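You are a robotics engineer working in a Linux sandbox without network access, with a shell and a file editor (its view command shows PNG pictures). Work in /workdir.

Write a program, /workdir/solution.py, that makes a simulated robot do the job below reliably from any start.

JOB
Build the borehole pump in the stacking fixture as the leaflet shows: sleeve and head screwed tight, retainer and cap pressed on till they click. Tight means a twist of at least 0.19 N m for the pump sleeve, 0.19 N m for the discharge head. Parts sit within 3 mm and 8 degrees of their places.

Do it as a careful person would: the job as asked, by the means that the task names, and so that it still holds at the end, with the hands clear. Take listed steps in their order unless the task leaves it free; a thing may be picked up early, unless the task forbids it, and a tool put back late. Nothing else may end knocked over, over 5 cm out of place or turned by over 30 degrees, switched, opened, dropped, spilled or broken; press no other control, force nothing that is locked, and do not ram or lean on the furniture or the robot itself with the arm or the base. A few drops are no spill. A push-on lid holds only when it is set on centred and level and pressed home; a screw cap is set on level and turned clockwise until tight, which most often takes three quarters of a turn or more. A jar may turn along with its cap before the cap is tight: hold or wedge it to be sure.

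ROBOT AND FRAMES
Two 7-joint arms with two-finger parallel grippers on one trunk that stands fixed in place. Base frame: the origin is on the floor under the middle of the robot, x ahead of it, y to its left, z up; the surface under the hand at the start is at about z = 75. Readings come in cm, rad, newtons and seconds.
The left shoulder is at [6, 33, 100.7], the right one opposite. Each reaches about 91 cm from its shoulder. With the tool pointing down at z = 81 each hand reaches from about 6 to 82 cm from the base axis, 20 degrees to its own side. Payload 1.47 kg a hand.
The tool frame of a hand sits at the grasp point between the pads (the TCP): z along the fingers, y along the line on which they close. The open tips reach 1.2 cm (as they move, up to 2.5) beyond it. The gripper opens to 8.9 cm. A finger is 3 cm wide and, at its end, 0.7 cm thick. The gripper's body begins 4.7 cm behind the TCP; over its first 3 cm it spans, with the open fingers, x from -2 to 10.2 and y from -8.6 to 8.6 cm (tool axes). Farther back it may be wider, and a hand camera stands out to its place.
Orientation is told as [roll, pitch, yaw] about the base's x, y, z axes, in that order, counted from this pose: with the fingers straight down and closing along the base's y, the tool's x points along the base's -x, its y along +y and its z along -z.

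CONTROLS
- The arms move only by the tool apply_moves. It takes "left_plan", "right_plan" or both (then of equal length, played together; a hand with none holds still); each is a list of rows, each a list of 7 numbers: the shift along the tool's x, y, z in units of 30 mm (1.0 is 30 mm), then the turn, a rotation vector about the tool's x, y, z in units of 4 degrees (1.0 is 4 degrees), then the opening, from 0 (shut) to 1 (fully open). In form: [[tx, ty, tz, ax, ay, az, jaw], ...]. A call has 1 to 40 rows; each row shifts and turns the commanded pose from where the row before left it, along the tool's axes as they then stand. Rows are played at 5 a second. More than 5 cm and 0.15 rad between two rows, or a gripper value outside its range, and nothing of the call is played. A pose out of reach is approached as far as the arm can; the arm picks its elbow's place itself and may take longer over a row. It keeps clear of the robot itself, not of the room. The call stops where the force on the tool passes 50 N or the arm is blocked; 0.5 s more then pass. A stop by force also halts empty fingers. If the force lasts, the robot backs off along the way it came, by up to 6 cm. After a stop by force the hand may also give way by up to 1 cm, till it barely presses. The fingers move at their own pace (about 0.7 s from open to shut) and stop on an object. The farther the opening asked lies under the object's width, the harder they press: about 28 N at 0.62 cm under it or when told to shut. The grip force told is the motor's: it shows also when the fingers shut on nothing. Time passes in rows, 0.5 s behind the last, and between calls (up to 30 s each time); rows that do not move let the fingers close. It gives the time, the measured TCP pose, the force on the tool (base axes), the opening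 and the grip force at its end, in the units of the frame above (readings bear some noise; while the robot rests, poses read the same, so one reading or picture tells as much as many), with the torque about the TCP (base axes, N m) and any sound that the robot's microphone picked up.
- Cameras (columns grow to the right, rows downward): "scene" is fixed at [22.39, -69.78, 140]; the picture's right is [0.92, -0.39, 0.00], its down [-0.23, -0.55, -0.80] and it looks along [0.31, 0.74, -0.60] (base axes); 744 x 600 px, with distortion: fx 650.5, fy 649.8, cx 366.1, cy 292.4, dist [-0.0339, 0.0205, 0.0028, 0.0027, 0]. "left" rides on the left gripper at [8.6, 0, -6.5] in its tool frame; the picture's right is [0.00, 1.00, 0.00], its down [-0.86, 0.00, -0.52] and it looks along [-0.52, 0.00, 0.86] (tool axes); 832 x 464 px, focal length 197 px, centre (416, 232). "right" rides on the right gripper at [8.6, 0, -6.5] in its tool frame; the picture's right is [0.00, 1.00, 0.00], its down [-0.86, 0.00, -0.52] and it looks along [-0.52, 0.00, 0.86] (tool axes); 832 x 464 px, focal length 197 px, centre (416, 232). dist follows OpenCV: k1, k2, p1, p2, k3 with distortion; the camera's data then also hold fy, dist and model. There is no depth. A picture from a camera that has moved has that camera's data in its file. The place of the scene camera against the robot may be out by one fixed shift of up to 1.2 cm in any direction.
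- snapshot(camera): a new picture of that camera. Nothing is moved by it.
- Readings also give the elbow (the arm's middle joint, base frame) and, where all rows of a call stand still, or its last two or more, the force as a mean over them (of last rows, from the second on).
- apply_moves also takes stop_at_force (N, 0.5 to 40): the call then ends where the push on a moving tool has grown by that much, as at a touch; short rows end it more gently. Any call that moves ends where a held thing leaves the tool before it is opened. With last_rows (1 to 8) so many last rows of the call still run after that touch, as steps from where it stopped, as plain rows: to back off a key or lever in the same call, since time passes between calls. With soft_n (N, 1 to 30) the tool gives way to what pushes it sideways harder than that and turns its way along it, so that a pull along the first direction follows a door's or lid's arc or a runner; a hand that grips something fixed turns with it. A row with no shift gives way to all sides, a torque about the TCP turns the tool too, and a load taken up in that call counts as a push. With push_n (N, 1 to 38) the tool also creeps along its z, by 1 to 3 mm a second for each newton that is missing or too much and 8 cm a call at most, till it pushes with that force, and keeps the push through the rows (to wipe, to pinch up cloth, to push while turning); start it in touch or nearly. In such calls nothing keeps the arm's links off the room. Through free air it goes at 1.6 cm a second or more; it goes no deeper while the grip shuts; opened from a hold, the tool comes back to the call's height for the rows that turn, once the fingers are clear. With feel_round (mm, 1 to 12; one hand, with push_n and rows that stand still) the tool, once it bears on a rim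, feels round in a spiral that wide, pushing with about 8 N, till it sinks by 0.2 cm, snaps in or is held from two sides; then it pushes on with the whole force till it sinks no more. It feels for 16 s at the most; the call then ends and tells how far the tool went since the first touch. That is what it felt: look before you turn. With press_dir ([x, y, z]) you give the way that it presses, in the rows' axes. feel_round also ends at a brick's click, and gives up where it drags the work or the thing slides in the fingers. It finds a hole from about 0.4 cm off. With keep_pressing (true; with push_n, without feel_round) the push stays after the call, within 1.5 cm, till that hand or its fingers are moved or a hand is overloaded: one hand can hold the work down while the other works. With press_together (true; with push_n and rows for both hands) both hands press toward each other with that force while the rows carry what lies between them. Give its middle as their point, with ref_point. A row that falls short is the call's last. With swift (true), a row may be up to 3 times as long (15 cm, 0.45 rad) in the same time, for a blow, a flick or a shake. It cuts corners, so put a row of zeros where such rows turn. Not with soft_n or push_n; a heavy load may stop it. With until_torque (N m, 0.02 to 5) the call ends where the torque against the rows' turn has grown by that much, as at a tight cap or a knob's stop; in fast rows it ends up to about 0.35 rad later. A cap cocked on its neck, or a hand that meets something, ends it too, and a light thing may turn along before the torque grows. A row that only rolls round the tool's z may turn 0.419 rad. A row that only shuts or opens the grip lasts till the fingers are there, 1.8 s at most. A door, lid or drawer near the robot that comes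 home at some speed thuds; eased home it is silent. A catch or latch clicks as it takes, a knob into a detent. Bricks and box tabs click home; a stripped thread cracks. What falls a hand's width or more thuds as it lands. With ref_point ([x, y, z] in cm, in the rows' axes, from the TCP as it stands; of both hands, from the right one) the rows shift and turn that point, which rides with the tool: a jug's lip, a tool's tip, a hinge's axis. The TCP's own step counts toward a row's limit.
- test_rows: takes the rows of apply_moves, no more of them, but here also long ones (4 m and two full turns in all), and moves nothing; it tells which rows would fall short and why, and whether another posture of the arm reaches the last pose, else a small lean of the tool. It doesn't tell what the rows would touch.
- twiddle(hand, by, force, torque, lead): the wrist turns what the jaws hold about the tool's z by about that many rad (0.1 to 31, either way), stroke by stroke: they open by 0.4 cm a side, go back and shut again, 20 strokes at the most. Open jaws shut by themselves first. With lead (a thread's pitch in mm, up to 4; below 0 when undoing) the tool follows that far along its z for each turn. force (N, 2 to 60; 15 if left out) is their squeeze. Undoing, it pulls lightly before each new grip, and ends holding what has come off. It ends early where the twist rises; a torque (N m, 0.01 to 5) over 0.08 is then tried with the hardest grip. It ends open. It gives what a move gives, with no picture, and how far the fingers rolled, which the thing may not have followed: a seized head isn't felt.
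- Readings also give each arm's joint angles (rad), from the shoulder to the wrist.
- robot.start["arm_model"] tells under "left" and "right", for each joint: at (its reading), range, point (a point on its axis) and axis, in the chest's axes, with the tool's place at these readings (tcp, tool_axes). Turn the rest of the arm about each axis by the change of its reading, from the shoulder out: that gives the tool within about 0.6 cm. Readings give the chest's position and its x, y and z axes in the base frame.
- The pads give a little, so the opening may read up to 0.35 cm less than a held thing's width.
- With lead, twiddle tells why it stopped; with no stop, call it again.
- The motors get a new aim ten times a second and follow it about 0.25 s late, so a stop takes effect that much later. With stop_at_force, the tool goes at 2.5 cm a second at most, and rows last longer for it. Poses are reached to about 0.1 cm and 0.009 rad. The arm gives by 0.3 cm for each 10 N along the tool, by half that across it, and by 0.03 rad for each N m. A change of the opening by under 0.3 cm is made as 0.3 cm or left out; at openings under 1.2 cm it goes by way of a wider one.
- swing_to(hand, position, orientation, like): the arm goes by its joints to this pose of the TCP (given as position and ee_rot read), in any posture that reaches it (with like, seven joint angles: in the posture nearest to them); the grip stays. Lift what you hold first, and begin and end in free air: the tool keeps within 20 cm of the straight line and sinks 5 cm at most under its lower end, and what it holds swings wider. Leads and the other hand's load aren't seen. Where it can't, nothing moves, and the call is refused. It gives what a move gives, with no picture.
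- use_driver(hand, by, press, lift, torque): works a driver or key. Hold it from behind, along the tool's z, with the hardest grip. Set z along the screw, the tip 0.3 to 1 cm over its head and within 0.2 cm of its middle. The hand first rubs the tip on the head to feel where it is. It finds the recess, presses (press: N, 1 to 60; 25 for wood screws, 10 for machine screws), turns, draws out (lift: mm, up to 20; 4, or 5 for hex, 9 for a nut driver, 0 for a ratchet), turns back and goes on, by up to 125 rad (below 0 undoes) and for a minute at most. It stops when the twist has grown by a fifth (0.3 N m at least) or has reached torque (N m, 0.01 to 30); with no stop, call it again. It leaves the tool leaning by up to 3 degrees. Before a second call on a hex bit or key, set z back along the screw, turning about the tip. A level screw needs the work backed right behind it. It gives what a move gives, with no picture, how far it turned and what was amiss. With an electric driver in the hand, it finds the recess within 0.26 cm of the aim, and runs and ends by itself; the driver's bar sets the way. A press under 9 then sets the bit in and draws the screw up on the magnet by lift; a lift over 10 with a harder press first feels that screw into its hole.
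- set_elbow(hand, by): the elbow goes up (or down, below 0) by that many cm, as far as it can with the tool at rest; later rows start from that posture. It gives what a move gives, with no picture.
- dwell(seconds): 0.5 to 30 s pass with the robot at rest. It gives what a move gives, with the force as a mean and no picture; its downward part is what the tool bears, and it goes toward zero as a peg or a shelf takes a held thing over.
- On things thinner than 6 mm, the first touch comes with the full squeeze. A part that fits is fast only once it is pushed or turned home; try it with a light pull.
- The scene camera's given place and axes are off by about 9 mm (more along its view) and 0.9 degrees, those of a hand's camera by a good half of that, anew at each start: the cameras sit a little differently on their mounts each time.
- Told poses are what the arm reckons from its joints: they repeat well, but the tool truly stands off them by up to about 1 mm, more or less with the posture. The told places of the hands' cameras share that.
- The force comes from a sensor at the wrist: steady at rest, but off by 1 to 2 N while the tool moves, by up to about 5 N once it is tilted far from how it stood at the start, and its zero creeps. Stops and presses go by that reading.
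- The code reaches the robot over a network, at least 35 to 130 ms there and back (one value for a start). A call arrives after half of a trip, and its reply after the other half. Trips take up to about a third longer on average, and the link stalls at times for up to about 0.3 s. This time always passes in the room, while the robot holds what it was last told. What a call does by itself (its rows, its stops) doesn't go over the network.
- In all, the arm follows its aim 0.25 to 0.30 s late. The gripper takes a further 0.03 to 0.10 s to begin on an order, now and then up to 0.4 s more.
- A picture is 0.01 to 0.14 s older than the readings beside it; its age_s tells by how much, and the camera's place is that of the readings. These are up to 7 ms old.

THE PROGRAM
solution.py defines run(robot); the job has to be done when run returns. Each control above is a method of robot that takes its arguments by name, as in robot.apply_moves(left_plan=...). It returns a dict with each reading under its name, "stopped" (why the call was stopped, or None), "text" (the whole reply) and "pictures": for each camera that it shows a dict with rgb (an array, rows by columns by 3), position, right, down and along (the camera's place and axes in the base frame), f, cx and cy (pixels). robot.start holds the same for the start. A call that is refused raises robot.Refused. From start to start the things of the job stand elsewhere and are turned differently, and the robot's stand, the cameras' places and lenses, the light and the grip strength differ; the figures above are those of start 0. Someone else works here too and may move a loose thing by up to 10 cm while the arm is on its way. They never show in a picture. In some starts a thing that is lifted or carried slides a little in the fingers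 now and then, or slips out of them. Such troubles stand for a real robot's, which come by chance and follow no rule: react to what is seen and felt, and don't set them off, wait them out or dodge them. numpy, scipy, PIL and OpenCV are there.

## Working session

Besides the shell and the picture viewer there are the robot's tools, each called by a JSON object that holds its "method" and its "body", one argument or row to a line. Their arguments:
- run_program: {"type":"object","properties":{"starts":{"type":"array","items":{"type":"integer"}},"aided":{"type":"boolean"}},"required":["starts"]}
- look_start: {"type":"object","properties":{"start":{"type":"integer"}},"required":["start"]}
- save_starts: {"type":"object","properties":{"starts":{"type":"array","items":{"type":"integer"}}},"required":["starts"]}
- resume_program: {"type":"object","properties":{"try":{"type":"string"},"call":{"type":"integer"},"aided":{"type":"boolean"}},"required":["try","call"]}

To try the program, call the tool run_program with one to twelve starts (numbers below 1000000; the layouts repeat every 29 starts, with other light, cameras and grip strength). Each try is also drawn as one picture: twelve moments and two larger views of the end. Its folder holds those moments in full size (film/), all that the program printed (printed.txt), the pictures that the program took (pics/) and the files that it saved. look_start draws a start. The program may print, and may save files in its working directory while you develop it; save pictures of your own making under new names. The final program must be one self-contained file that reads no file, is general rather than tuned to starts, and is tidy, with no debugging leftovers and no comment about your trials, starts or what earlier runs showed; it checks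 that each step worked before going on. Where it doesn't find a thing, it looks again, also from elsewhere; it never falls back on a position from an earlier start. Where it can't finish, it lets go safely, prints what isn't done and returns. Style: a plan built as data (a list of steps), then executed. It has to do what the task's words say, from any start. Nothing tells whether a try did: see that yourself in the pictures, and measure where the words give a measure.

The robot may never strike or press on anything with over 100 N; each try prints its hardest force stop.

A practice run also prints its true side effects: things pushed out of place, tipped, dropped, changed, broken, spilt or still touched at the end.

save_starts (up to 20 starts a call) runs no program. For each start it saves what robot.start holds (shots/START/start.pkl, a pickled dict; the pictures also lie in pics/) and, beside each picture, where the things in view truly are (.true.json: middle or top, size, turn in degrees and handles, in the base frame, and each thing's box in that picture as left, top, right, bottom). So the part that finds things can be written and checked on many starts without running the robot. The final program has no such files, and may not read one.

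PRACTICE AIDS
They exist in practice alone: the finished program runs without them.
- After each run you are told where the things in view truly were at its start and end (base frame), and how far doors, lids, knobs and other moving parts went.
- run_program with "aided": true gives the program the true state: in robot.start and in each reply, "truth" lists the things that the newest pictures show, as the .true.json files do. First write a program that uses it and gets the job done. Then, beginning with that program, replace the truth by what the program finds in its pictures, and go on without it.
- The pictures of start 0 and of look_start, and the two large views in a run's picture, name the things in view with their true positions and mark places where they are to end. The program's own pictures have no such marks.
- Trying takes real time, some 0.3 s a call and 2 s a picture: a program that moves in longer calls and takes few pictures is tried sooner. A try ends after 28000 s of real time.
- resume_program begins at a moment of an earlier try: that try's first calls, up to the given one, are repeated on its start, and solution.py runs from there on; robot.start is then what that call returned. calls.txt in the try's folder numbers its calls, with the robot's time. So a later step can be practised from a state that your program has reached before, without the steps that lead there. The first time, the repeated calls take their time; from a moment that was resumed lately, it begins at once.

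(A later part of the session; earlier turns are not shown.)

```bash
cd /workdir && cat src/a_head.py src/b_view.py src/d_fit.py src/d_shapes.py
```

```text
"""Builds the borehole pump in the stacking fixture, in the order of the leaflet.

Lengths are in cm and angles in rad, unless a name or comment says otherwise.
"""
from dataclasses import dataclass, field
from functools import cached_property
from itertools import islice

import cv2
import numpy as np
from scipy import ndimage, optimize
from scipy.spatial.distance import cdist
from scipy.spatial.transform import Rotation

BENCH_Z = 75.0
UP = np.array([0.0, 0.0, 1.0])
TOOL_DOWN = np.diag([-1.0, 1.0, -1.0])
FULL_GAP = 8.9
LEAFLET_WIDTH, LEAFLET_SLANT, LEAFLET_LEAN = 42.0, 29.7, np.radians(30)


def turn(rotvec):
    return cv2.Rodrigues(np.asarray(rotvec, float))[0]


def rotvec_of(matrix):
    return Rotation.from_matrix(matrix).as_rotvec()


def heading(angle):
    angle = np.asarray(angle, float)
    return np.stack([np.cos(angle), np.sin(angle), np.zeros_like(angle)], -1)


def wrap(angle, period=2 * np.pi):
    return (angle + period / 2) % period - period / 2


def ramp(value, zero, one):
    return np.clip((value - zero) / (one - zero), 0.0, 1.0)


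def tip_reach(gap):
    """How far the fingertips reach beyond the TCP at this opening."""
    return float(np.interp(gap, [0, 2.0, 3.5, 5.3, 7.0, FULL_GAP], [2.48, 2.5, 2.42, 2.18, 1.82, 1.2]))


def box_corners(xs, ys, zs):
    return np.array([[x, y, z] for x in xs for y in ys for z in zs], float)


# ---------------------------------------------------------------- pictures

class View:
    """One picture of a hand camera, with the tool pose it was taken from."""

    def __init__(self, picture, tool_pos, tool_rot, gap, mount):
        self.rgb = picture["rgb"]
        self.told_pos = np.array(picture["position"], float)
        self.told_axes = np.array([picture[k] for k in ("right", "down", "along")], float)
        self.f, self.centre = picture["f"], np.array([picture["cx"], picture["cy"]])
        self.tool_pos, self.tool_rot, self.gap = tool_pos, tool_rot, gap
        self.mount = mount
        self.screens = []    # convex bodies that stood in the way when it was taken
        self._masks = {}

    def camera(self, mount=None):
        """Place and axes of the camera, with the error of its mount (shift, rotation vector) taken out."""
        mount = self.mount if mount is None else mount
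        return self.told_pos + mount[:3] @ self.told_axes, turn(mount[3:6]) @ self.told_axes

    def project(self, points, mount=None):
        pos, axes = self.camera(mount)
        local = (np.asarray(points, float) - pos) @ axes.T
        return self.centre - 0.5 + self.f * local[..., :2] / np.maximum(local[..., 2:], 0.5)

    def sample(self, image, pixels, outside=0.0):
        pixels = np.asarray(pixels, np.float32)
        if not pixels.size:
            return np.zeros(pixels.shape[:-1] + image.shape[2:], np.float32)
        flat = pixels.reshape(-1, pixels.shape[-2], 2) if pixels.ndim > 2 else pixels[None]
        out = cv2.remap(image, flat, None, cv2.INTER_LINEAR, borderValue=outside)
        return out.reshape(pixels.shape[:-1] + image.shape[2:])

    def paint(self, mask, points, value=0, grow=0):
        """Fills the outline of a convex body in a mask."""
        pos, axes = self.camera()
        if ((points - pos) @ axes[2]).max() < 1:
            return
        hull = cv2.convexHull(np.clip(self.project(points), -4000, 4000).round().astype(np.int32))
        cv2.fillConvexPoly(mask, hull, value)
        if grow:
            cv2.polylines(mask, [hull], True, value, 2 * grow + 1)

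    def free_mask(self, grow):
        """1 where the picture is not covered by the hand itself."""
        mount, mask = self._masks.get(grow, (None, None))
        if mount == self.mount.tobytes():
            return mask
        mask = np.ones(self.rgb.shape[:2], np.float32)
        self._masks[grow] = (self.mount.tobytes(), mask)
        mask[:3], mask[-3:], mask[:, :3], mask[:, -3:] = 0, 0, 0, 0
        half, tip = self.gap / 2, tip_reach(self.gap)
        bodies = [box_corners((-2.3, 2.3), (-5.2, 5.2), (-8, -4.5))]
        for side in (-1, 1):
            pad = box_corners((-1.5, 1.5), (side * half, side * (half + 0.7)), (tip - 3.9, tip))
            back = box_corners((-1.0, 1.0), (side * (half + 1.4),), (tip - 3.9, tip - 0.9))
            link = box_corners((-1.4, 1.4), (side * half, side * (half + 1.8)), (tip - 4.8, tip - 3.8))
            root = box_corners((-1.4, 1.4), (side * 1.4, side * (half + 4.8)), (-6.5, -4.8))
            bodies += [np.vstack([pad, back]), np.vstack([link, root])]
        for body in bodies:
            self.paint(mask, self.tool_pos + body @ self.tool_rot.T, 0, grow)
        return mask

    def worth(self, points):
        """How well this view shows these points: more when they are near and nothing hides them."""
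        return self.sample(self.free_mask(4), self.project(points)).mean() ** 3 \
            / np.linalg.norm(points.mean(0) - self.camera()[0])

    def smooth(self):
        return cv2.GaussianBlur(self.rgb.astype(np.float32), (0, 0), 0.6)

    @cached_property
    def slopes(self):
        return [cv2.Scharr(self.smooth(), cv2.CV_32F, dx, 1 - dx, scale=1 / 32) for dx in (1, 0)]

    def colour(self, name):
        """How much each pixel belongs to a colour class, from 0 to 1."""
        return self.classes[name] * np.float32(1 / 255)

    @cached_property
    def classes(self):
        red, green, blue = cv2.split(self.smooth())
        on_bench = (blue > 1.8 * red + 15) & (blue > green)
        unit = np.median(blue[on_bench]) if on_bench.sum() > 2000 else 115.0
        value = np.maximum(np.maximum(red, green), blue) / unit
        cool = (blue - red) / (blue + red + 20)
        leafy = (green - red) / (green + red + 20)
        bluish = (blue - green) / (blue + green + 20)
        neutral = ramp(cool, 0.32, 0.2) * ramp(cool, -0.26, -0.17) * ramp(leafy, 0.3, 0.2)
        classes = {
            "bench": ramp(cool, 0.2, 0.34) * ramp(bluish, -0.1, 0.0),
            "red": ramp(leafy, -0.22, -0.34),
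            "green": ramp(leafy, 0.12, 0.26) * ramp(bluish, -0.04, -0.14),
            "yellow": ramp(bluish, -0.17, -0.28) * ramp(leafy, 0.16, 0.06) * ramp(leafy, -0.32, -0.22),
            "wood": ramp(cool, -0.06, -0.15) * ramp(bluish, -0.33, -0.24) * ramp(leafy, -0.3, -0.2)
            * ramp(leafy, -0.01, -0.06) * ramp(value, 1.8, 1.5),
            "black": ramp(value, 0.58, 0.42) * ramp(cool, 0.36, 0.22) * ramp(cool, -0.3, -0.18),
            "dark": ramp(value, 0.7, 0.5),
            "grey": ramp(cool, 0.36, 0.24) * ramp(cool, -0.16, -0.08) * ramp(value, 0.3, 0.45)
            * ramp(value, 1.45, 1.1),
            "steel": neutral * ramp(value, 0.35, 0.6),
            "white": neutral * ramp(value, 0.7, 1.1),
        }
        return {name: (255 * share + 0.5).astype(np.uint8) for name, share in classes.items()}


# ---------------------------------------------------------------- fitting edge models

@dataclass
class Shape:
    """A body about its z axis, with z = 0 at its foot."""
    rings: list                                    # solid rings: inner radius, outer radius, bottom, top
    circles: list = field(default_factory=list)    # edges: radius, height
    walls: list = field(default_factory=list)      # outlines of cylinders: radius, bottom, top
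    lines: list = field(default_factory=list)      # straight edges: two ends
    boxes: list = field(default_factory=list)      # solid boxes: low corner, high corner
    under: list = field(default_factory=list)      # circles that show only from below

    def hides(self, points, eye):
        """Whether the body lies between each point and the eye."""
        ways = eye - points
        ways /= np.linalg.norm(ways, axis=1, keepdims=True)
        probes = points[:, None] + ways[:, None] * np.r_[0.12:1:0.12, 1:7:0.3, 7:14:0.7][:, None]
        radius, z = np.hypot(probes[..., 0], probes[..., 1]), probes[..., 2]
        hidden = np.zeros(radius.shape, bool)
        for inner, outer, bottom, top in self.rings:
            hidden |= (radius > inner + 0.04 * (inner > 0)) & (radius < outer - 0.04) & (z > bottom + 0.04) \
                & (z < top - 0.04)
        for low, high in self.boxes:
            hidden |= np.all((probes > np.add(low, 0.04)) & (probes < np.subtract(high, 0.04)), -1)
        return hidden.any(1)

    def edges(self, eye):
        """Points and tangents of the edges that can be seen from the eye."""
        points, tangents, segments = [], [], list(self.lines)
        for radius, z in self.circles + self.under * bool(eye[2] < 0):
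            angles = np.linspace(0, 2 * np.pi, 2 * int(radius * 14 + 4), endpoint=False) + np.arctan2(eye[1], eye[0])
            points.append(radius * heading(angles) + z * UP)
            tangents.append(heading(angles + np.pi / 2))
        for radius, bottom, top in self.walls:
            for side in (-1, 1):
                angle = np.arctan2(eye[1], eye[0]) + side * np.arccos(min(radius / np.hypot(*eye[:2]), 1))
                segments.append((radius * heading(angle) + bottom * UP, radius * heading(angle) + top * UP))
        for a, b in segments:
            way = np.subtract(b, a)
            count = int(np.linalg.norm(way) / 0.28) + 1
            points.append(a + np.outer((np.arange(count) + 1) / (count + 1), way))
            tangents.append(np.tile(way / np.linalg.norm(way), (count, 1)))
        points, tangents = np.vstack(points), np.vstack(tangents)
        shown = ~self.hides(points, eye)
        return points[shown], tangents[shown]


def polygon(corners):
    return list(zip(corners, np.roll(corners, 1, 0)))


def hexagon(across_flats, z):
    """Edges of a hexagon with flats facing along x."""
    return polygon(across_flats / np.sqrt(3) * heading(np.radians(np.arange(30, 390, 60))) + z * UP)


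def rectangle(x, y, z):
    return polygon(np.array([[x, y, z], [-x, y, z], [-x, -y, z], [x, -y, z]]))


class Sighting:
    """The edges of a body in one view: where the model puts them, and where the picture has them."""

    def __init__(self, view, body, blockers=(), reach=0):
        self.view = view
        eye = view.camera()[0]
        local, tangents = body.shape.edges(body.local(eye))
        points = body.pos + local @ body.rot.T
        pixels = view.project(points)
        along = view.project(points + 0.02 * tangents @ body.rot.T) - pixels
        lengths = np.linalg.norm(along, axis=1)
        keep = (view.sample(view.free_mask(2 if view.mount.any() else 12), pixels) > 0.99) & (lengths > 1e-3)
        for other in blockers:
            keep &= ~other.shape.hides(other.local(points), other.local(eye))
        self.share = keep.sum() / max(len(keep), 1)
        self.local, pixels, along = local[keep], pixels[keep], along[keep] / lengths[keep, None]
        self.normals = np.stack([-along[:, 1], along[:, 0]], 1)
        self.found, self.weights = pixels, np.zeros(len(pixels))
        if len(pixels) > 5:
            self.trace(pixels + self.best_shift(pixels, reach) if reach else pixels, along)

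    def strength(self, pixels):
        """The colour contrast across each edge point, from 0 to 1."""
        dx, dy = (self.view.sample(slope, pixels, (0, 0, 0)) for slope in self.view.slopes)
        across = np.linalg.norm(dx * self.normals[:, :1] + dy * self.normals[:, 1:], axis=-1)
        total = np.sqrt((dx ** 2 + dy ** 2).sum(-1)) + 1.5
        return across / (across + 6) * (across / total) ** 3

    def best_shift(self, pixels, reach):
        steps = np.arange(-reach, reach + 0.1)
        shifts = np.stack(np.meshgrid(steps, steps), -1).reshape(-1, 2)
        scores = self.strength(pixels + shifts[:, None]).mean(1)
        return shifts[(scores * (1 - 0.06 * (shifts ** 2).sum(1) / reach ** 2)).argmax()]

    def trace(self, pixels, along):
        offsets = np.arange(-2.5, 2.51, 0.25)
        line = pixels + offsets[:, None, None] * self.normals
        contrast = 0
        for side in (-0.8, 0, 0.8):
            dx, dy = (self.view.sample(slope, line + side * along, (0, 0, 0)) for slope in self.view.slopes)
            contrast = contrast + dx * self.normals[:, :1] + dy * self.normals[:, 1:]
        contrast = ndimage.gaussian_filter1d(np.linalg.norm(contrast / 3, axis=-1), 1.6, axis=0, mode="nearest")
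        is_peak = (contrast[1:-1] >= contrast[:-2]) & (contrast[1:-1] > contrast[2:])
        best = (is_peak * contrast[1:-1] * np.exp(-offsets[1:-1, None] ** 2 / 4)).argmax(0)
        index = np.arange(len(pixels))
        before, peak, after = contrast[best, index], contrast[best + 1, index], contrast[best + 2, index]
        fine = np.clip((after - before) / np.maximum(4 * peak - 2 * before - 2 * after, 1e-6), -0.5, 0.5)
        self.found = pixels + (offsets[best + 1] + 0.25 * fine)[:, None] * self.normals
        self.weights = is_peak[best, index] * ramp(peak, 1.5, 9)

    def misses(self, body, mount=None):
        pixels = self.view.project(body.pos + self.local @ body.rot.T, mount)
        return ((pixels - self.found) * self.normals).sum(1)

    def support(self, body):
        """The share of the visible edges that the picture bears out."""
        if len(self.local) <= 5:
            return 0.0
        return float(np.mean((np.abs(self.misses(body)) < 1.0) * ramp(self.weights, 0, 0.4)))


def robust(misses, weights):
    return np.sign(misses) * np.sqrt(weights * np.log1p((misses / 0.5) ** 2)) * 0.5


def fit(body, views, spreads, reach=6, blockers=(), axes=np.eye(3), pivot=None):
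    """Moves a body onto its edges in the views.

    spreads: how far it is expected to be off, as shifts along and turns about the given axes; 0 where it is fixed.
    Returns the moved body and the share of its edges that the pictures bear out.
    """
    spreads = np.asarray(spreads, float)
    basis = np.kron(np.eye(2), axes) * spreads
    if pivot is not None:
        basis[:3] += np.cross(basis[3:].T, body.pos - pivot).T
    basis = basis[:, spreads > 0]
    amounts, moved = np.zeros(basis.shape[1]), body
    for search in (reach, 0, 0):
        sightings = [Sighting(view, moved, blockers, search) for view in views]

        def residuals(x):
            trial = body.moved(basis @ x)
            if search:
                return np.concatenate([s.misses(trial) * np.sqrt(s.weights) * 0.5 for s in sightings] + [0.5 * x])
            return np.concatenate([robust(s.misses(trial), s.weights) for s in sightings] + [0.7 * x])

        amounts = optimize.least_squares(residuals, amounts, diff_step=None, max_nfev=20).x
        moved = body.moved(basis @ amounts)
    counts = [len(s.local) + 1e-6 for s in sightings]
    return moved, float(np.average([s.support(moved) for s in sightings], weights=counts))


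def evidence(body, views, blockers=()):
    """How many more of a body's edge points the views bear out than they deny."""
    sightings = [Sighting(view, body, blockers) for view in views]
    return sum((s.support(body) - 0.5) * len(s.local) for s in sightings)


def borne_out(body, support, views):
    """Whether the views show a fitted part, by its colour and its edges. Black on black shows few edges."""
    colour, points = body.pattern()[0][0]
    shares = [np.average(view.sample(view.colour(colour), view.project(points)),
                         weights=view.sample(view.free_mask(2), view.project(points)) + 0.01) for view in views]
    return support > 0.85 or (max(shares) > 0.2 and support > {"diffuser": 0.4, "impeller": 0.62}.get(body.kind, 0.5))


def calibrate(mount, fixture, views):
    """Finds the error of a hand camera's mount, and the fixture's place as that arm reckons it."""
    spreads = np.array([0.5, 0.5, 0.5, 0.01, 0.01, 0.01])
    free = np.eye(6)[:, [0, 1, 5]]
    state, moved = np.r_[mount, 0, 0, 0], fixture
    for search in (16, 8, 3, 0, 0):
        sightings = [Sighting(view, moved, (), search) for view in views]

        def residuals(x):
            trial = fixture.moved(free @ x[6:])
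            misses = [s.misses(trial, x[:6]) * (0.25 if search else 1) for s in sightings]
            return np.concatenate([robust(m, s.weights) for m, s in zip(misses, sightings)] + [x[:6] / spreads])

        state = optimize.least_squares(residuals, state, x_scale=np.r_[spreads, 1, 1, 0.05], max_nfev=30).x
        mount[:], moved = state[:6], fixture.moved(free @ state[6:])
    return moved, float(np.median([s.support(moved) for s in sightings]))


SHAPES = {
    "fixture": Shape([(2.6, 3.8, 1, 2.2)], [(3.78, 2.17), (3.8, 1.0)], [(3.8, 1, 2.2)],
                     rectangle(5.5, 6.5, 1.0) + rectangle(5.5, 6.5, 0.0) + hexagon(4.48, 2.2),
                     [((-5.5, -6.5, 0), (5.5, 6.5, 1))]),
    "housing": Shape([(0, 2.8, 1.2, 3.0), (1.0, 2.8, 3.0, 4.5), (1.0, 2.45, 4.4, 5.45), (1.1, 2.28, 5.3, 5.6)],
                     [(2.8, 1.21), (2.81, 4.5), (2.28, 5.59), (1.09, 5.59)], [(2.79, 1.2, 4.5)]),
    "housing foot": Shape([(0, 1.95, 0, 1.2), (0, 2.8, 1.2, 4.5)],
                          lines=hexagon(4.0, 0.0) + [(a, a + 1.2 * UP) for a, _ in hexagon(4.0, 0.0)]),
    "impeller": Shape([(0, 2, 0.05, 0.2), (1.2, 2, 0.85, 1), (0.6, 0.8, 0, 2.36)],
                      [(2.02, 0.08), (2.02, 0.98), (1.19, 1.02), (0.8, 2.35)], [(0.81, 1, 2.3)], under=[(0.62, 0.0)]),
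    "diffuser": Shape([(2.1, 2.39, 0.03, 2.38), (0.85, 2.39, 1.6, 2.0)],
                      [(2.38, 0.04), (2.39, 2.36), (0.83, 2.0)], [(2.38, 0, 2.4)], under=[(2.12, 0.0), (0.9, 1.55)]),
    "bearing": Shape([(2.05, 2.4, 0.03, 1.16), (0.43, 0.9, 0, 1.6)],
                     [(2.41, 0.05), (2.41, 1.14), (2.04, 1.22), (0.91, 1.6), (0.42, 1.61)], [(2.41, 0, 1.2)],
                     under=[(2.04, 0.0), (0.91, 0.0), (0.45, 0.0)]),
    "poppet": Shape([(0, 1.1, 0.03, 0.55), (0, 1.38, 0.55, 0.95), (0, 0.6, 0.1, 3.57)],
                    [(1.39, 0.95), (1.39, 0.55), (1.11, 0.05), (0.5, 3.66)], [(0.61, 1.0, 3.5)]),
    "retainer": Shape([(0.65, 1.4, 0.03, 0.65), (0.65, 1.8, 0.62, 1.78)],
                      [(1.81, 0.63), (1.8, 1.75), (0.63, 1.81), (1.41, 0.05)], [(1.8, 0.6, 1.75)],
                      under=[(0.7, 0.0)]),
    "head": Shape([(1.5, 2.4, 0.12, 1.6), (1.0, 2.78, 1.55, 2.78), (1.45, 2.0, 2.7, 4.97)],
                  [(2.77, 1.55), (2.8, 2.77), (2.0, 4.97), (1.45, 4.96), (2.42, 0.14)],
                  [(1.99, 2.8, 4.95), (2.79, 1.6, 2.75)], under=[(1.85, 0.0)]),
    "block": Shape([(0.95, 1.9, 0, 2.4), (0, 3.0, 0, 0.6)]),
    "cap": Shape([(1.85, 2.15, 0.05, 1.28), (0, 2.15, 1.0, 1.28)], [(2.17, 0.06), (2.16, 1.27)], [(2.17, 0.05, 1.25)],
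                 under=[(1.85, 0.02), (1.82, 1.0)]),
    "sleeve": Shape([(2.5, 2.7, 0, 13.4)], [(2.7, 0), (2.7, 13.4), (2.5, 13.4)], [(2.7, 0, 13.4)],
                    under=[(2.5, 0)]),
    "shaft": Shape([(0, 0.9, 0, 2.5), (0, 0.55, 0, 12.2), (0, 0.4, 0, 13.68)], [(0.9, 2.5), (0.9, 0.05), (0.38, 13.68)],
                   [(0.58, 2.7, 12.0), (0.4, 12.3, 13.6), (0.9, 0.1, 2.4)]),
}


def bore_angle(body, views):
    """The heading of a flat of an impeller's hexagonal bore."""
    angles = np.arange(72) * np.pi / 36
    points = body.pos + (np.linspace(0.52, 0.68, 5)[:, None, None] * heading(angles) + 2.4 * UP) @ body.rot.T
    wave = sum((v.sample(v.rgb.astype(np.float32), v.project(points)).sum((0, 2)) * np.exp(6j * angles)).sum() for v in views)
    return np.angle(wave) / 6


def foot_angle(body, views):
    """The heading of a flat of the housing's hexagonal foot."""
    angles = np.radians(np.arange(0, 60, 1.5))
    scores = np.zeros(len(angles))
    for view in views:
        for i, angle in enumerate(angles):
            trial = Part("housing foot", body.pos, body.rot @ turn(angle * UP))
            sighting = Sighting(view, trial)
            scores[i] += sighting.strength(view.project(trial.pos + sighting.local @ trial.rot.T)).sum()
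    return angles[ndimage.gaussian_filter1d(scores, 1.0, mode="wrap").argmax()]
```

```bash
cd /workdir && cat src/e_parts.py src/h_plan.py
```

```text
# ---------------------------------------------------------------- the parts

@dataclass(frozen=True)
class Kind:
    """A kind of part: its outline, how it is held and how it can come to rest."""
    pieces: tuple            # convex pieces of its outline, each of (radius, height) from the foot up
    width: float = 0.0       # between the pads, when it stands
    low: float = 0.0         # height over its foot at which the fingertips then end
    band: tuple = ()         # where it is held when it has fallen: width, lowest and highest height
    colour: str = "steel"
    rests: tuple = (0,)      # tilts in degrees

    @cached_property
    def outline(self):
        return np.vstack(self.pieces)

    @cached_property
    def height(self):
        return self.outline[:, 1].max()

    @cached_property
    def radius(self):
        return self.outline[:, 0].max()

    @cached_property
    def surface(self):
        points = []
        for piece in self.pieces:
            outline = [(0, piece[0][1]), *piece, (0, piece[-1][1])]
            for (r0, z0), (r1, z1) in zip(outline, outline[1:]):
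                for share in np.linspace(0, 1, int(np.hypot(r1 - r0, z1 - z0) / 0.9) + 2)[1:]:
                    radius = r0 + share * (r1 - r0)
                    points.append(ring(radius, z0 + share * (z1 - z0), int(radius * 7) + 4))
        return np.vstack(points)

    @cached_property
    def sections(self):
        """Radius and height of some cuts through it."""
        cuts = []
        for piece in self.pieces:
            radii, heights = np.transpose(piece)
            count = int(np.ptp(heights) / 1.5) + 2
            cuts += [(np.interp(z, heights, radii), z) for z in heights[0] + np.ptp(heights) * (np.arange(count) + 0.5) / count]
        return cuts


KINDS = {
    "housing": Kind(([(2.3, 0), (2.8, 1.2), (2.8, 4.5), (2.4, 5.6)],),
                    5.55, 2.0, (5.55, 2.4, 3.4), "steel", (0, 90, 180)),
    "shaft": Kind(([(0.9, 0), (0.9, 2.5)], [(0.55, 2.5), (0.55, 12.2), (0.4, 13.8)]),
                  1.05, 9.6, (1.05, 9.6, 9.6), "steel", (0, 92, 103, 80)),
    "impeller": Kind(([(2.0, 0), (2.0, 1.0)], [(0.8, 1.0), (0.8, 2.4)]),
                     1.56, 1.2, (3.95, 0.5, 0.5), "white", (0, 90, 131, 180)),
    "diffuser": Kind(([(2.4, 0), (2.4, 2.4)],),
                     4.8, 0.45, (4.8, 1.2, 1.2), "black", (0, 90, 180)),
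    "bearing": Kind(([(2.4, 0), (2.4, 1.2), (0.9, 1.6)],),
                    4.71, 0.25, (4.71, 0.6, 0.6), "yellow", (0, 90, 165, 180)),
    "sleeve": Kind(([(2.7, 0), (2.7, 13.4)],),
                   5.35, 8.5, (5.35, 3.4, 10.0), "steel", (0, 90)),
    "head": Kind(([(2.4, 0), (2.8, 1.55), (2.8, 2.8)], [(2.0, 2.8), (2.0, 5.0)]),
                 3.96, 3.05, (5.55, 2.2, 2.2), "yellow", (0, 90, 110, 180)),
    "poppet": Kind(([(1.1, 0), (1.4, 0.55), (1.4, 0.95)], [(0.6, 0.95), (0.6, 3.7)]),
                   1.2, 2.7, (2.75, 0.75, 0.75), "white", (0, 107)),
    "retainer": Kind(([(1.4, 0), (1.8, 0.6), (1.8, 1.8)],),
                     3.55, 0.85, (3.55, 1.1, 1.1), "green", (0, 90, 180)),
    "cap": Kind(([(2.15, 0), (2.15, 1.3)],),
                4.23, 0.3, (4.23, 0.55, 0.55), "red", (0, 90, 180)),
    "fixture": Kind(([(3.8, 1.0), (3.8, 2.2)],)),
    "block": Kind(([(4.2, 0), (4.2, 0.6)], [(1.9, 0.6), (1.9, 2.4)])),
}
SHAFT_IN_BLOCK = 0.6
SPINS = np.radians(np.arange(0, 360, 15))


@dataclass(eq=False)
class Part:
    """A part at a pose: the middle of its foot and its axes."""
    kind: str
    pos: np.ndarray
    rot: np.ndarray = field(default_factory=lambda: np.eye(3))
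    tried: list = field(default_factory=list)    # the tool's axes in each attempt to take it

    @classmethod
    def resting(cls, kind, spot, tilt=0.0, yaw=0.0):
        """A part that rests with its middle over a spot, its top tilted toward a heading."""
        part = cls(kind, np.zeros(3), turn(yaw * UP) @ turn([0, tilt, 0]))
        part.pos = spot - part.spot
        return part

    @property
    def shape(self):
        return SHAPES[self.kind]

    @property
    def size(self):
        return KINDS[self.kind]

    @property
    def tilt(self):
        return float(np.arccos(np.clip(self.rot[2, 2], -1, 1)))

    @property
    def yaw(self):
        return float(np.arctan2(self.rot[1, 2], self.rot[0, 2]))

    @property
    def upright(self):
        return bool(self.rot[2, 2] > 0.9)

    @property
    def lying(self):
        return bool(abs(self.rot[2, 2]) < 0.9)

    @property
    def width(self):
        return self.size.width if self.upright else self.size.band[0]

    @property
    def middle(self):
        return self.world(self.size.height / 2 * UP)

    @property
    def top(self):
        return float(self.surface()[:, 2].max())

    @property
    def spot(self):
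        """The place under its middle, at the height of its lowest point."""
        return np.r_[self.middle[:2], self.pos[2] + (self.size.outline @ [-np.sin(self.tilt), np.cos(self.tilt)]).min()]

    def local(self, points):
        return (points - self.pos) @ self.rot

    def world(self, points):
        return self.pos + np.asarray(points, float) @ self.rot.T

    def moved(self, change):
        return Part(self.kind, self.pos + change[:3], turn(change[3:6]) @ self.rot)

    def swung(self, angle):
        return Part(self.kind, self.middle + turn(angle * UP) @ (self.pos - self.middle), turn(angle * UP) @ self.rot)

    def reversed(self):
        return Part(self.kind, self.world(self.size.height * UP), self.rot @ turn([0, np.pi, 0]))

    def become(self, other):
        self.pos, self.rot = other.pos, other.rot

    def surface(self):
        return self.world(self.size.surface)

    def hulls(self):
        return [self.world(np.vstack([ring(r, z) for r, z in piece])) for piece in self.size.pieces]

    def boxes(self):
        heights = np.linspace(0, self.size.height, int(self.size.height / 2) + 2)
        slices = [self.world(np.vstack([ring(self.size.radius, a), ring(self.size.radius, b)]))
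                  for a, b in zip(heights, heights[1:])]
        return np.array([(points.min(0), points.max(0)) for points in slices])

    def pattern(self):
        """Points that show the part's colour in this pose, and pairs of points around it."""
        inside = self.world(np.vstack([ring(0.75 * r, z, 6) for r, z in self.size.sections]))
        surface, ways = self.surface(), ring(1, 0, 8)
        around = [surface[(surface @ way).argmax()] + 0.7 * way for way in ways]
        if self.lying:
            around += [self.world([0, side * (r + 0.8), z]) for r, z in self.size.sections for side in (-1, 1)]
        around = np.array(around) * [1, 1, 0]
        return [(self.size.colour, inside)], outline_pairs(around, around + surface[:, 2].max() * UP)

    def grips(self, lean):
        """The ways to hold this part with this lean, as (spin, lean, lower)."""
        lowers = (0.0, 1.8, 3.6, 5.4) if self.lying and self.kind == "shaft" else (0.0,)
        return [(spin, lean, lower) for spin in ((0.0, np.pi) if self.lying else SPINS) for lower in lowers]

    def grasp(self, spin, lean, lower):
        """The tool's pose that holds this part: spun about its axis, leant against it, and that much lower on it."""
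        rot, tip = attitude(spin, lean), tip_reach(self.width)
        tool = self.rot @ rot
        if self.upright:
            along = -np.sign(rot[2, 0]) * min(0.5, abs(lean))
            height = self.size.low + (1.5 - abs(along)) * abs(np.sin(lean))
            return self.world(height * UP) - tool @ [along, 0, tip], tool
        # As far inside the pads as their lowest corner allows over what the part rests on.
        centre = self.world((self.size.band[2 if np.cos(lean) > 0 else 1] - lower) * UP)
        spare, sine, cosine = centre[2] - self.spot[2] - 0.18, max(abs(tool[2, 0]), 1e-3), max(-tool[2, 2], 1e-3)
        depth = min(max(1.0, self.size.radius - 0.9), max(spare / 2, spare - 1.5 * sine) / cosine)
        inset = min(1.5, (spare - depth * cosine) / sine + 0.01 / sine)
        return centre - tool @ [-np.sign(tool[2, 0]) * (1.5 - inset), 0, tip - depth], tool


# ---------------------------------------------------------------- the plan

@dataclass(frozen=True)
class Step:
    """One step of the leaflet. Heights are those of the part's foot over the bench."""
    kind: str
    onto: str                  # the part that it is lined up with
    entry: float               # where it first meets that part
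    seat: float                # where it comes to rest
    slack: float = 0.3         # how far from its seat it may seem to stand
    finish: str = "release"    # or "screw" or "click"
    sinks: float = 0.0         # how much farther that takes it
    key: float = 0.0           # for a hexagon: its misfit for each rad that it is turned amiss
    leans: tuple = (0.0, -0.26, -0.52, -0.75, 0.26, 0.52)    # of the tool against the part's axis, the best first
    trial: object = None       # a trial fit that tells which end of the part is its top
    on_bench: bool = False     # done on a part that stands loose


STAGE_FLOOR, STAGE_HEIGHT, SHAFT_TIP = 6.6, 2.4, 17.8
PAST_SHAFT = (-0.6, -0.68, 0.6, -0.78)    # leans that let the bare shaft pass beside the gripper
STRAIGHT = (0.0,)
THREAD = 18.7                             # how far a threaded part turns till it is tight

# On the thread in the sleeve's top the head rests a little over this seat; in the other end it sinks under it.
HEAD_IN_SLEEVE = Step("head", "sleeve", 13.4, 12.12, 0.65, leans=STRAIGHT, on_bench=True)


def stage(number):
    seat = STAGE_FLOOR + number * STAGE_HEIGHT
    leans = PAST_SHAFT if number < 2 else Step.leans
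    return [Step("impeller", "shaft", SHAFT_TIP, seat, key=0.8, leans=leans),
            Step("diffuser", "shaft", SHAFT_TIP, seat, leans=leans)]


PLAN = [
    Step("housing", "fixture", 2.2, 1.0, 0.45, key=2.0),
    Step("shaft", "housing", 6.6, 4.0, 0.9),
    *stage(0), *stage(1), *stage(2), *stage(3),
    Step("bearing", "shaft", SHAFT_TIP, 16.2),
    Step("sleeve", "bearing", 17.5, 6.15, 0.35, "screw", 0.55, leans=STRAIGHT, trial=HEAD_IN_SLEEVE),
    Step("head", "sleeve", 19.0, 17.95, 0.35, "screw", 0.45, leans=STRAIGHT),
    Step("poppet", "head", 22.5, 19.6, 1.0),
    Step("retainer", "head", 22.9, 21.97, 0.25, "click", 0.1, leans=STRAIGHT),
    Step("cap", "retainer", 23.65, 22.9, 0.22, "click", 0.2, leans=STRAIGHT),
]
STEP_OF = {step.kind: step for step in PLAN}    # the last step for each kind of part
```

```bash
cd /workdir && cat src/f_motion.py
```

```text
# ---------------------------------------------------------------- arms and clearance

class Trouble(Exception):
    """A step cannot be finished."""


class Setback(Exception):
    """Something did not go as planned; the step can be tried again."""


class NoWay(Setback):
    """No free way leads to a pose; nothing has moved."""


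def attitude(yaw, lean=0.0):
    """Tool axes: pointing down, leant toward the camera's side by lean, then turned about the vertical."""
    return turn(yaw * UP) @ turn([0, -lean, 0]) @ TOOL_DOWN


def yaw_of(rot):
    return float(np.arctan2(-rot[0, 1], rot[1, 1]))


def lean_of(rot):
    return float(np.arctan2(-rot[2, 0], -rot[2, 2]))


class Chain:
    """The kinematics of one arm."""

    def __init__(self, start, name):
        model = start["arm_model"][name]
        axes, origin = np.array(start["chest axes"]), np.array(start["chest position"])
        self.zero, self.range = np.array(model["at"]), np.array(model["range"])
        self.points, self.axes = np.array(model["point"]) @ axes + origin, np.array(model["axis"]) @ axes
        self.axes /= np.linalg.norm(self.axes, axis=1, keepdims=True)
        self.tcp = np.array(model["tcp"]) @ axes + origin
        self.rot = Rotation.from_matrix((np.array(model["tool_axes"]) @ axes).T).as_matrix()
        self.side = 1 if name == "left" else -1

    def forward(self, joints):
        rot, shift, points, axes = np.eye(3), np.zeros(3), [], []
        for point, axis, angle in zip(self.points, self.axes, joints - self.zero):
            points.append(rot @ point + shift)
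            axes.append(rot @ axis)
            step = turn(axis * angle)
            shift, rot = shift + rot @ (point - step @ point), rot @ step
        return rot @ self.tcp + shift, rot @ self.rot, np.array(points), np.array(axes)

    def bearing(self, pos):
        return float(np.arctan2(*(pos - self.points[0])[1::-1]))

    def twist(self, pos, rot):
        """The tool's yaw against the arm's bearing, from 0 to 2 pi; the wrist cannot pass through 0."""
        return (yaw_of(rot) - self.bearing(pos)) % (2 * np.pi)

    def solve(self, pos, rot, ease=0.2):
        """Joint angles for a pose, with the elbow up, or None where the pose is not well within reach."""
        joints = np.array([-self.side * self.bearing(pos), 0.1, 0, 1.8, 0, 1.2,
                           self.side * (self.twist(pos, rot) - np.pi)])
        for _ in range(24):
            at, at_rot, points, axes = self.forward(joints)
            error = np.r_[(pos - at) / 30, cv2.Rodrigues(rot @ at_rot.T)[0].ravel()]
            if np.abs(error).max() < 2e-3:
                margins = np.minimum(joints - self.range[:, 0], self.range[:, 1] - joints)
                return joints if margins.min() > ease and joints[3] > 2.5 * ease else None
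            arms = (at - points) / 30
            swings = axes[:, [1, 2, 0]] * arms[:, [2, 0, 1]] - axes[:, [2, 0, 1]] * arms[:, [1, 2, 0]]
            jacobian = np.hstack([swings, axes]).T * [1, 1, 0.5, 1, 1, 1, 1]
            step = jacobian.T @ np.linalg.solve(jacobian @ jacobian.T + 2e-3 * np.eye(6), error)
            joints = joints + step * [1, 1, 0.5, 1, 1, 1, 1] * min(1, 0.4 / np.abs(step).max())
        return None


HAND_BODY = np.array([((-2.8, -5.2, -7.5), (2.8, 5.2, -4.65)), ((-3.1, -5.2, -11), (3.1, 5.2, -7.5)),
                      ((-3.8, -5.2, -15), (3.8, 5.2, -11)), ((-5.8, -2.6, -11.7), (-3, 2.6, -7.5)),
                      ((7.2, -1.5, -8.8), (10.2, 1.5, -4.9)), ((3, -0.8, -12.6), (8, 0.8, -7.5)),
                      ((-4.5, -4.5, -21), (4.5, 4.5, -15)), ((-7, -7, -31), (7, 7, -21))])


def hand_boxes(gap):
    """The fingers, gripper, camera and wrist as boxes (low corner, high corner) in the tool's frame."""
    half, tip = gap / 2, tip_reach(gap)
    boxes = list(HAND_BODY)
    for low, high in (((-1.5, half, tip - 3.9), (1.5, half + 0.75, tip)),
                      ((-1.0, half, tip - 3.9), (1.0, half + 1.4, tip - 0.9)),
                      ((-1.4, max(half - 1.2, 0.9), tip - 5.7), (1.4, half + 2.6, tip - 3.9)),
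                      ((-1.0, 0.9, -8.5), (1.0, min(half + 5.0, 8.6), tip - 5.7))):
        boxes += [(low, high), ((low[0], -high[1], low[2]), (high[0], -low[1], high[2]))]
    return np.array(boxes)


def box_distances(points, boxes):
    """Signed distance from each point to the nearest box."""
    beyond = np.maximum(boxes[:, None, 0] - points, points - boxes[:, None, 1])
    return (np.linalg.norm(np.maximum(beyond, 0), axis=-1) + np.minimum(beyond.max(-1), 0)).min(0)


def clearance(pos, rot, boxes, obstacles):
    """The least distance between boxes that ride with the tool and the obstacle points."""
    local = (obstacles - pos) @ rot
    near = local[np.all((local > boxes[:, 0].min(0) - 4) & (local < boxes[:, 1].max(0) + 4), axis=1)]
    return min(4.0, float(box_distances(near, boxes).min())) if len(near) else 4.0


def headroom(pos, rot, boxes, obstacles):
    """The least clearance at a pose and on the way straight up from it."""
    return min(clearance(pos + rise * UP, rot, boxes, obstacles) for rise in (0, 2, 4, 7, 10))


def lowest(pos, rot, boxes):
    return float(pos[2] + np.minimum(boxes[:, 0] * rot[2], boxes[:, 1] * rot[2]).sum(1).min())


class Hand:
    """One arm with its gripper and camera. pos and rot are the commanded pose, at and at_rot the measured one."""

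    def __init__(self, robot, name):
        self.robot, self.name, self.chain = robot, name, Chain(robot.start, name)
        self.mount = np.zeros(6)
        self.load = None      # the part in the fingers, with its pose in the tool's frame
        self.load_gap = 0     # the fingers' gap on that part
        self.origin = None    # that part where it was picked up
        self.errand = None    # the step that it was picked up for
        self.lost = None      # a part that has left the fingers, where it was last
        self.heard = ""
        self.note(robot.start)
        self.pos, self.rot, self.opening = self.at, self.at_rot, FULL_GAP

    def note(self, reply):
        self.heard += str(reply.get("heard") or "")
        self.at = np.array(reply[self.name + "_position"], float)
        self.at_rot = Rotation.from_euler("xyz", reply[self.name + "_ee_rot"]).as_matrix() @ TOOL_DOWN
        self.gap, self.joints = reply[self.name + "_finger_gap"], np.array(reply[self.name + "_joint angles"])
        self.force = np.array(reply.get(self.name + "_mean force") or reply[self.name + "_force"], float)
        return reply

    def rest_here(self):
        self.pos, self.rot = self.at, self.at_rot

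    def view_of(self, reply):
        return View(reply["pictures"][self.name], self.at, self.at_rot, self.gap, self.mount)

    def held(self):
        """The part in the fingers, where it now is."""
        return Part(self.load.kind, self.at + self.at_rot @ self.load.pos, self.at_rot @ self.load.rot)

    def hold(self, part):
        self.load = Part(part.kind, (part.pos - self.at) @ self.at_rot, self.at_rot.T @ part.rot)

    def hulls(self):
        return [self.at + box_corners(*box.T) @ self.at_rot.T for box in hand_boxes(self.gap)]

    def boxes(self):
        """The room that the hand takes up with its load, or while its fingers go to the opening asked."""
        if self.load is not None:
            return np.vstack([hand_boxes(self.gap), self.load.boxes()])
        gaps = np.linspace(self.gap, self.opening, int(abs(self.gap - self.opening) / 2 + 1.8))
        return np.vstack([HAND_BODY] + [hand_boxes(gap)[len(HAND_BODY):] for gap in gaps])

    def play(self, poses, **options):
        """Plays one row for each pose. Returns why the robot stopped, or None."""
        for first in range(0, len(poses), 40):
            stations = [(self.pos, self.rot)] + poses[first:first + 40]
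            rows = [[*((p1 - p0) @ r0 / 3.0), *(np.degrees(rotvec_of(r0.T @ r1)) / 4), self.opening / FULL_GAP]
                    for (p0, r0), (p1, r1) in zip(stations, stations[1:])]
            reply = self.note(self.robot.apply_moves(**{self.name + "_plan": np.array(rows).tolist()}, **options))
            self.pos, self.rot = stations[-1]
            stopped = reply["stopped"] or ("it fell short" if np.linalg.norm(self.at - self.pos) > 1.0 else None)
            if stopped and "on the row's line" in reply["text"]:
                self.pos, self.rot = self.nearest(stations)
            elif stopped:
                self.rest_here()
            if np.linalg.norm(self.at - self.pos) > 0.4 or np.linalg.norm(rotvec_of(self.at_rot.T @ self.rot)) > 0.025:
                self.rest_here()
            if self.load is not None:
                self.feel_load(stopped or "")
            if stopped:
                return stopped
        return None

    def feel_load(self, stopped):
        """Notes from the fingers whether the load has slipped out, or down to its narrower end."""
        size = self.load.size
        if "left the tool" in stopped or self.gap < 0.7 * self.load_gap:
            self.lost, self.load = self.held(), None
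            raise Setback("the %s slipped out of the fingers" % self.lost.kind)
        if self.gap < 0.9 * self.load_gap:
            self.load.pos = self.load.world(-max(size.height - size.low - 1.0, 0) * UP)
            self.load_gap = self.gap

    def nearest(self, stations):
        """The pose on a way that is nearest to where the tool stands."""
        poses = []
        for (p0, _), (p1, r1) in zip(stations, stations[1:]):
            share = np.clip((self.at - p0) @ (p1 - p0) / max((p1 - p0) @ (p1 - p0), 1e-9), 0, 1)
            poses.append((p0 + share * (p1 - p0), r1))
        return min(poses, key=lambda pose: np.linalg.norm(pose[0] - self.at))

    def line(self, start, end, step=4.0):
        """Poses along a straight way, turning the way round that the wrist allows."""
        (p0, r0), (p1, r1) = start, end
        yaw0, yaw1 = yaw_of(r0), yaw_of(r1)
        swing = self.chain.twist(p1, r1) - self.chain.twist(p0, r0) + self.chain.bearing(p1) - self.chain.bearing(p0)
        if abs(swing) > 6.0 and np.linalg.norm(p1 - p0) < 6:
            swing = wrap(swing)
        rest = turn(-yaw0 * UP) @ r0
        tilt = rotvec_of(turn(-yaw1 * UP) @ r1 @ rest.T)
        count = int(max(np.linalg.norm(p1 - p0) / step, np.hypot(swing, np.linalg.norm(tilt)) / 0.14)) + 1
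        return [(p0 + s * (p1 - p0), turn((yaw0 + s * swing) * UP) @ turn(s * tilt) @ rest)
                for s in np.linspace(0, 1, count + 1)[1:]]

    def path(self, goals, step=4.0):
        stations = [(self.pos, self.rot)] + list(goals)
        return [pose for a, b in zip(stations, stations[1:]) for pose in self.line(a, b, step)]

    def move(self, pos, rot=None, step=4.0, rest=0, **options):
        goal = (np.asarray(pos, float), self.rot if rot is None else rot)
        return self.play(self.path([goal], step) + [goal] * rest, **options)

    def grip(self, opening):
        self.opening = float(np.clip(opening, 0, FULL_GAP))
        return self.play([(self.pos, self.rot)] * 2)

    def press(self, force):
        self.play([(self.pos, self.rot)] * 10, push_n=force)
        self.rest_here()

    def twiddle(self, angle, **options):
        """Turns what the fingers hold along a thread. Returns how far they rolled and why they stopped."""
        reply = self.note(self.robot.twiddle(hand=self.name, by=angle, force=20, lead=2.0 * np.sign(angle), **options))
        self.rest_here()
        return abs(reply.get("fingers rolled", 0)), reply["stopped"] or ""

    def unwind(self):
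        """Rolls the wrist away from the end of its range."""
        way = self.chain.side * np.sign(self.joints[6])
        self.play([(self.pos, self.rot @ turn([0, 0, way * angle])) for angle in (0.3, 0.6, 0.9)])

    def raise_elbow(self):
        """Brings the arm back to its plain posture, if it has strayed from it."""
        joints = self.chain.solve(self.pos, self.rot)
        if joints is None or abs(self.joints[2] - joints[2]) < 0.5:
            return
        try:
            self.note(self.robot.swing_to(hand=self.name, position=self.pos.tolist(), like=joints.tolist(),
                                          orientation=Rotation.from_matrix(self.rot @ TOOL_DOWN).as_euler("xyz").tolist()))
        except self.robot.Refused:
            return
        self.rest_here()

    def reaches(self, pos, rot, obstacles, ease=0.2):
        """Whether the arm reaches a pose with its joints at ease and its forearm clear."""
        joints = self.chain.solve(pos, rot, ease) if abs(self.chain.twist(pos, rot) - np.pi) < 3.1 - 3 * ease else None
        if joints is None or joints[5] < 1.5 * ease or joints[3] > 3.15 - 1.5 * ease:
            return False
        shoulder, elbow, wrist = self.chain.forward(joints)[2][[1, 3, 5]]
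        shares = np.clip((obstacles - elbow) @ (wrist - elbow) / np.sum((wrist - elbow) ** 2), 0, 1)
        return np.linalg.norm(obstacles - elbow - np.outer(shares, wrist - elbow), axis=1).min() > 6 + 10 * ease \
            and np.linalg.norm(wrist - shoulder * [1, -1, 1]) > 22 + 10 * ease

    def ceiling(self, pos, rot):
        """How high the tool can rise straight up from a pose."""
        height = pos[2]
        while height < BENCH_Z + 38 and self.chain.solve(np.r_[pos[:2], height + 4], rot) is not None:
            height += 2.5
        return height

    def ways(self, goal, hubs):
        """Kinds of way to a pose, the plainest first: up, across and down; by way of a hub; by scattered stations."""
        ends = [(self.pos, self.rot), goal]
        tops, chance = [self.ceiling(*end) for end in ends], np.random.default_rng(0)
        levels = np.arange(min(self.pos[2], goal[0][2]), BENCH_Z + 39, 2.5)

        def way(heights, vias):
            first, last = [(np.r_[p[:2], np.clip(h, p[2], top)], r) for (p, r), h, top in zip(ends, heights, tops)]
            return [first, *vias, last]

        def station(near, rot):
            pos = np.r_[near[:2] + chance.uniform((-22, -20), (2, 20)), BENCH_Z + chance.uniform(10, 34)]
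            twist = np.pi + chance.uniform(0.3, 1.0) * (self.chain.twist(near, rot) - np.pi)
            return pos, attitude(self.chain.bearing(pos) + twist, chance.uniform() * lean_of(rot) - chance.uniform(0, 0.4))

        yield (way((z, z), []) for z in levels)
        yield (way((z, z), [(np.r_[hub, z], rot) for rot in rots])
               for rots in ([goal[1]], [self.rot], [self.rot, goal[1]]) for hub in hubs for z in levels)
        yield (way(BENCH_Z + chance.uniform(8, 34, 2), [station(*end) for end in ends if chance.uniform() < 0.8])
               for _ in range(400))

    def route(self, pos, rot, obstacles, hubs):
        """Stations of a free way to a pose."""
        boxes, best, best_margin = self.boxes(), None, 0.3
        for ways, enough in zip(self.ways((pos, rot), hubs), (1.2, 0.7, 0.3)):
            for stations in ways:
                way = stations[:1] + [pose for a, b in zip(stations, stations[1:]) for pose in self.line(a, b, 2.0)]
                margin = 4.0
                for p, r in way[::-1]:
                    if margin > best_margin:
                        margin = min(margin, lowest(p, r, boxes) - BENCH_Z - 4, clearance(p, r, boxes, obstacles))
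                if margin > best_margin and all(self.reaches(*pose, obstacles, 0.1) for pose in way[2:-1:3]):
                    best, best_margin = stations + [(pos, rot)], margin
                if best_margin > 1.5:
                    break
            if best_margin > enough:
                return best
        raise NoWay("there is no free way for the %s hand" % self.name)
```

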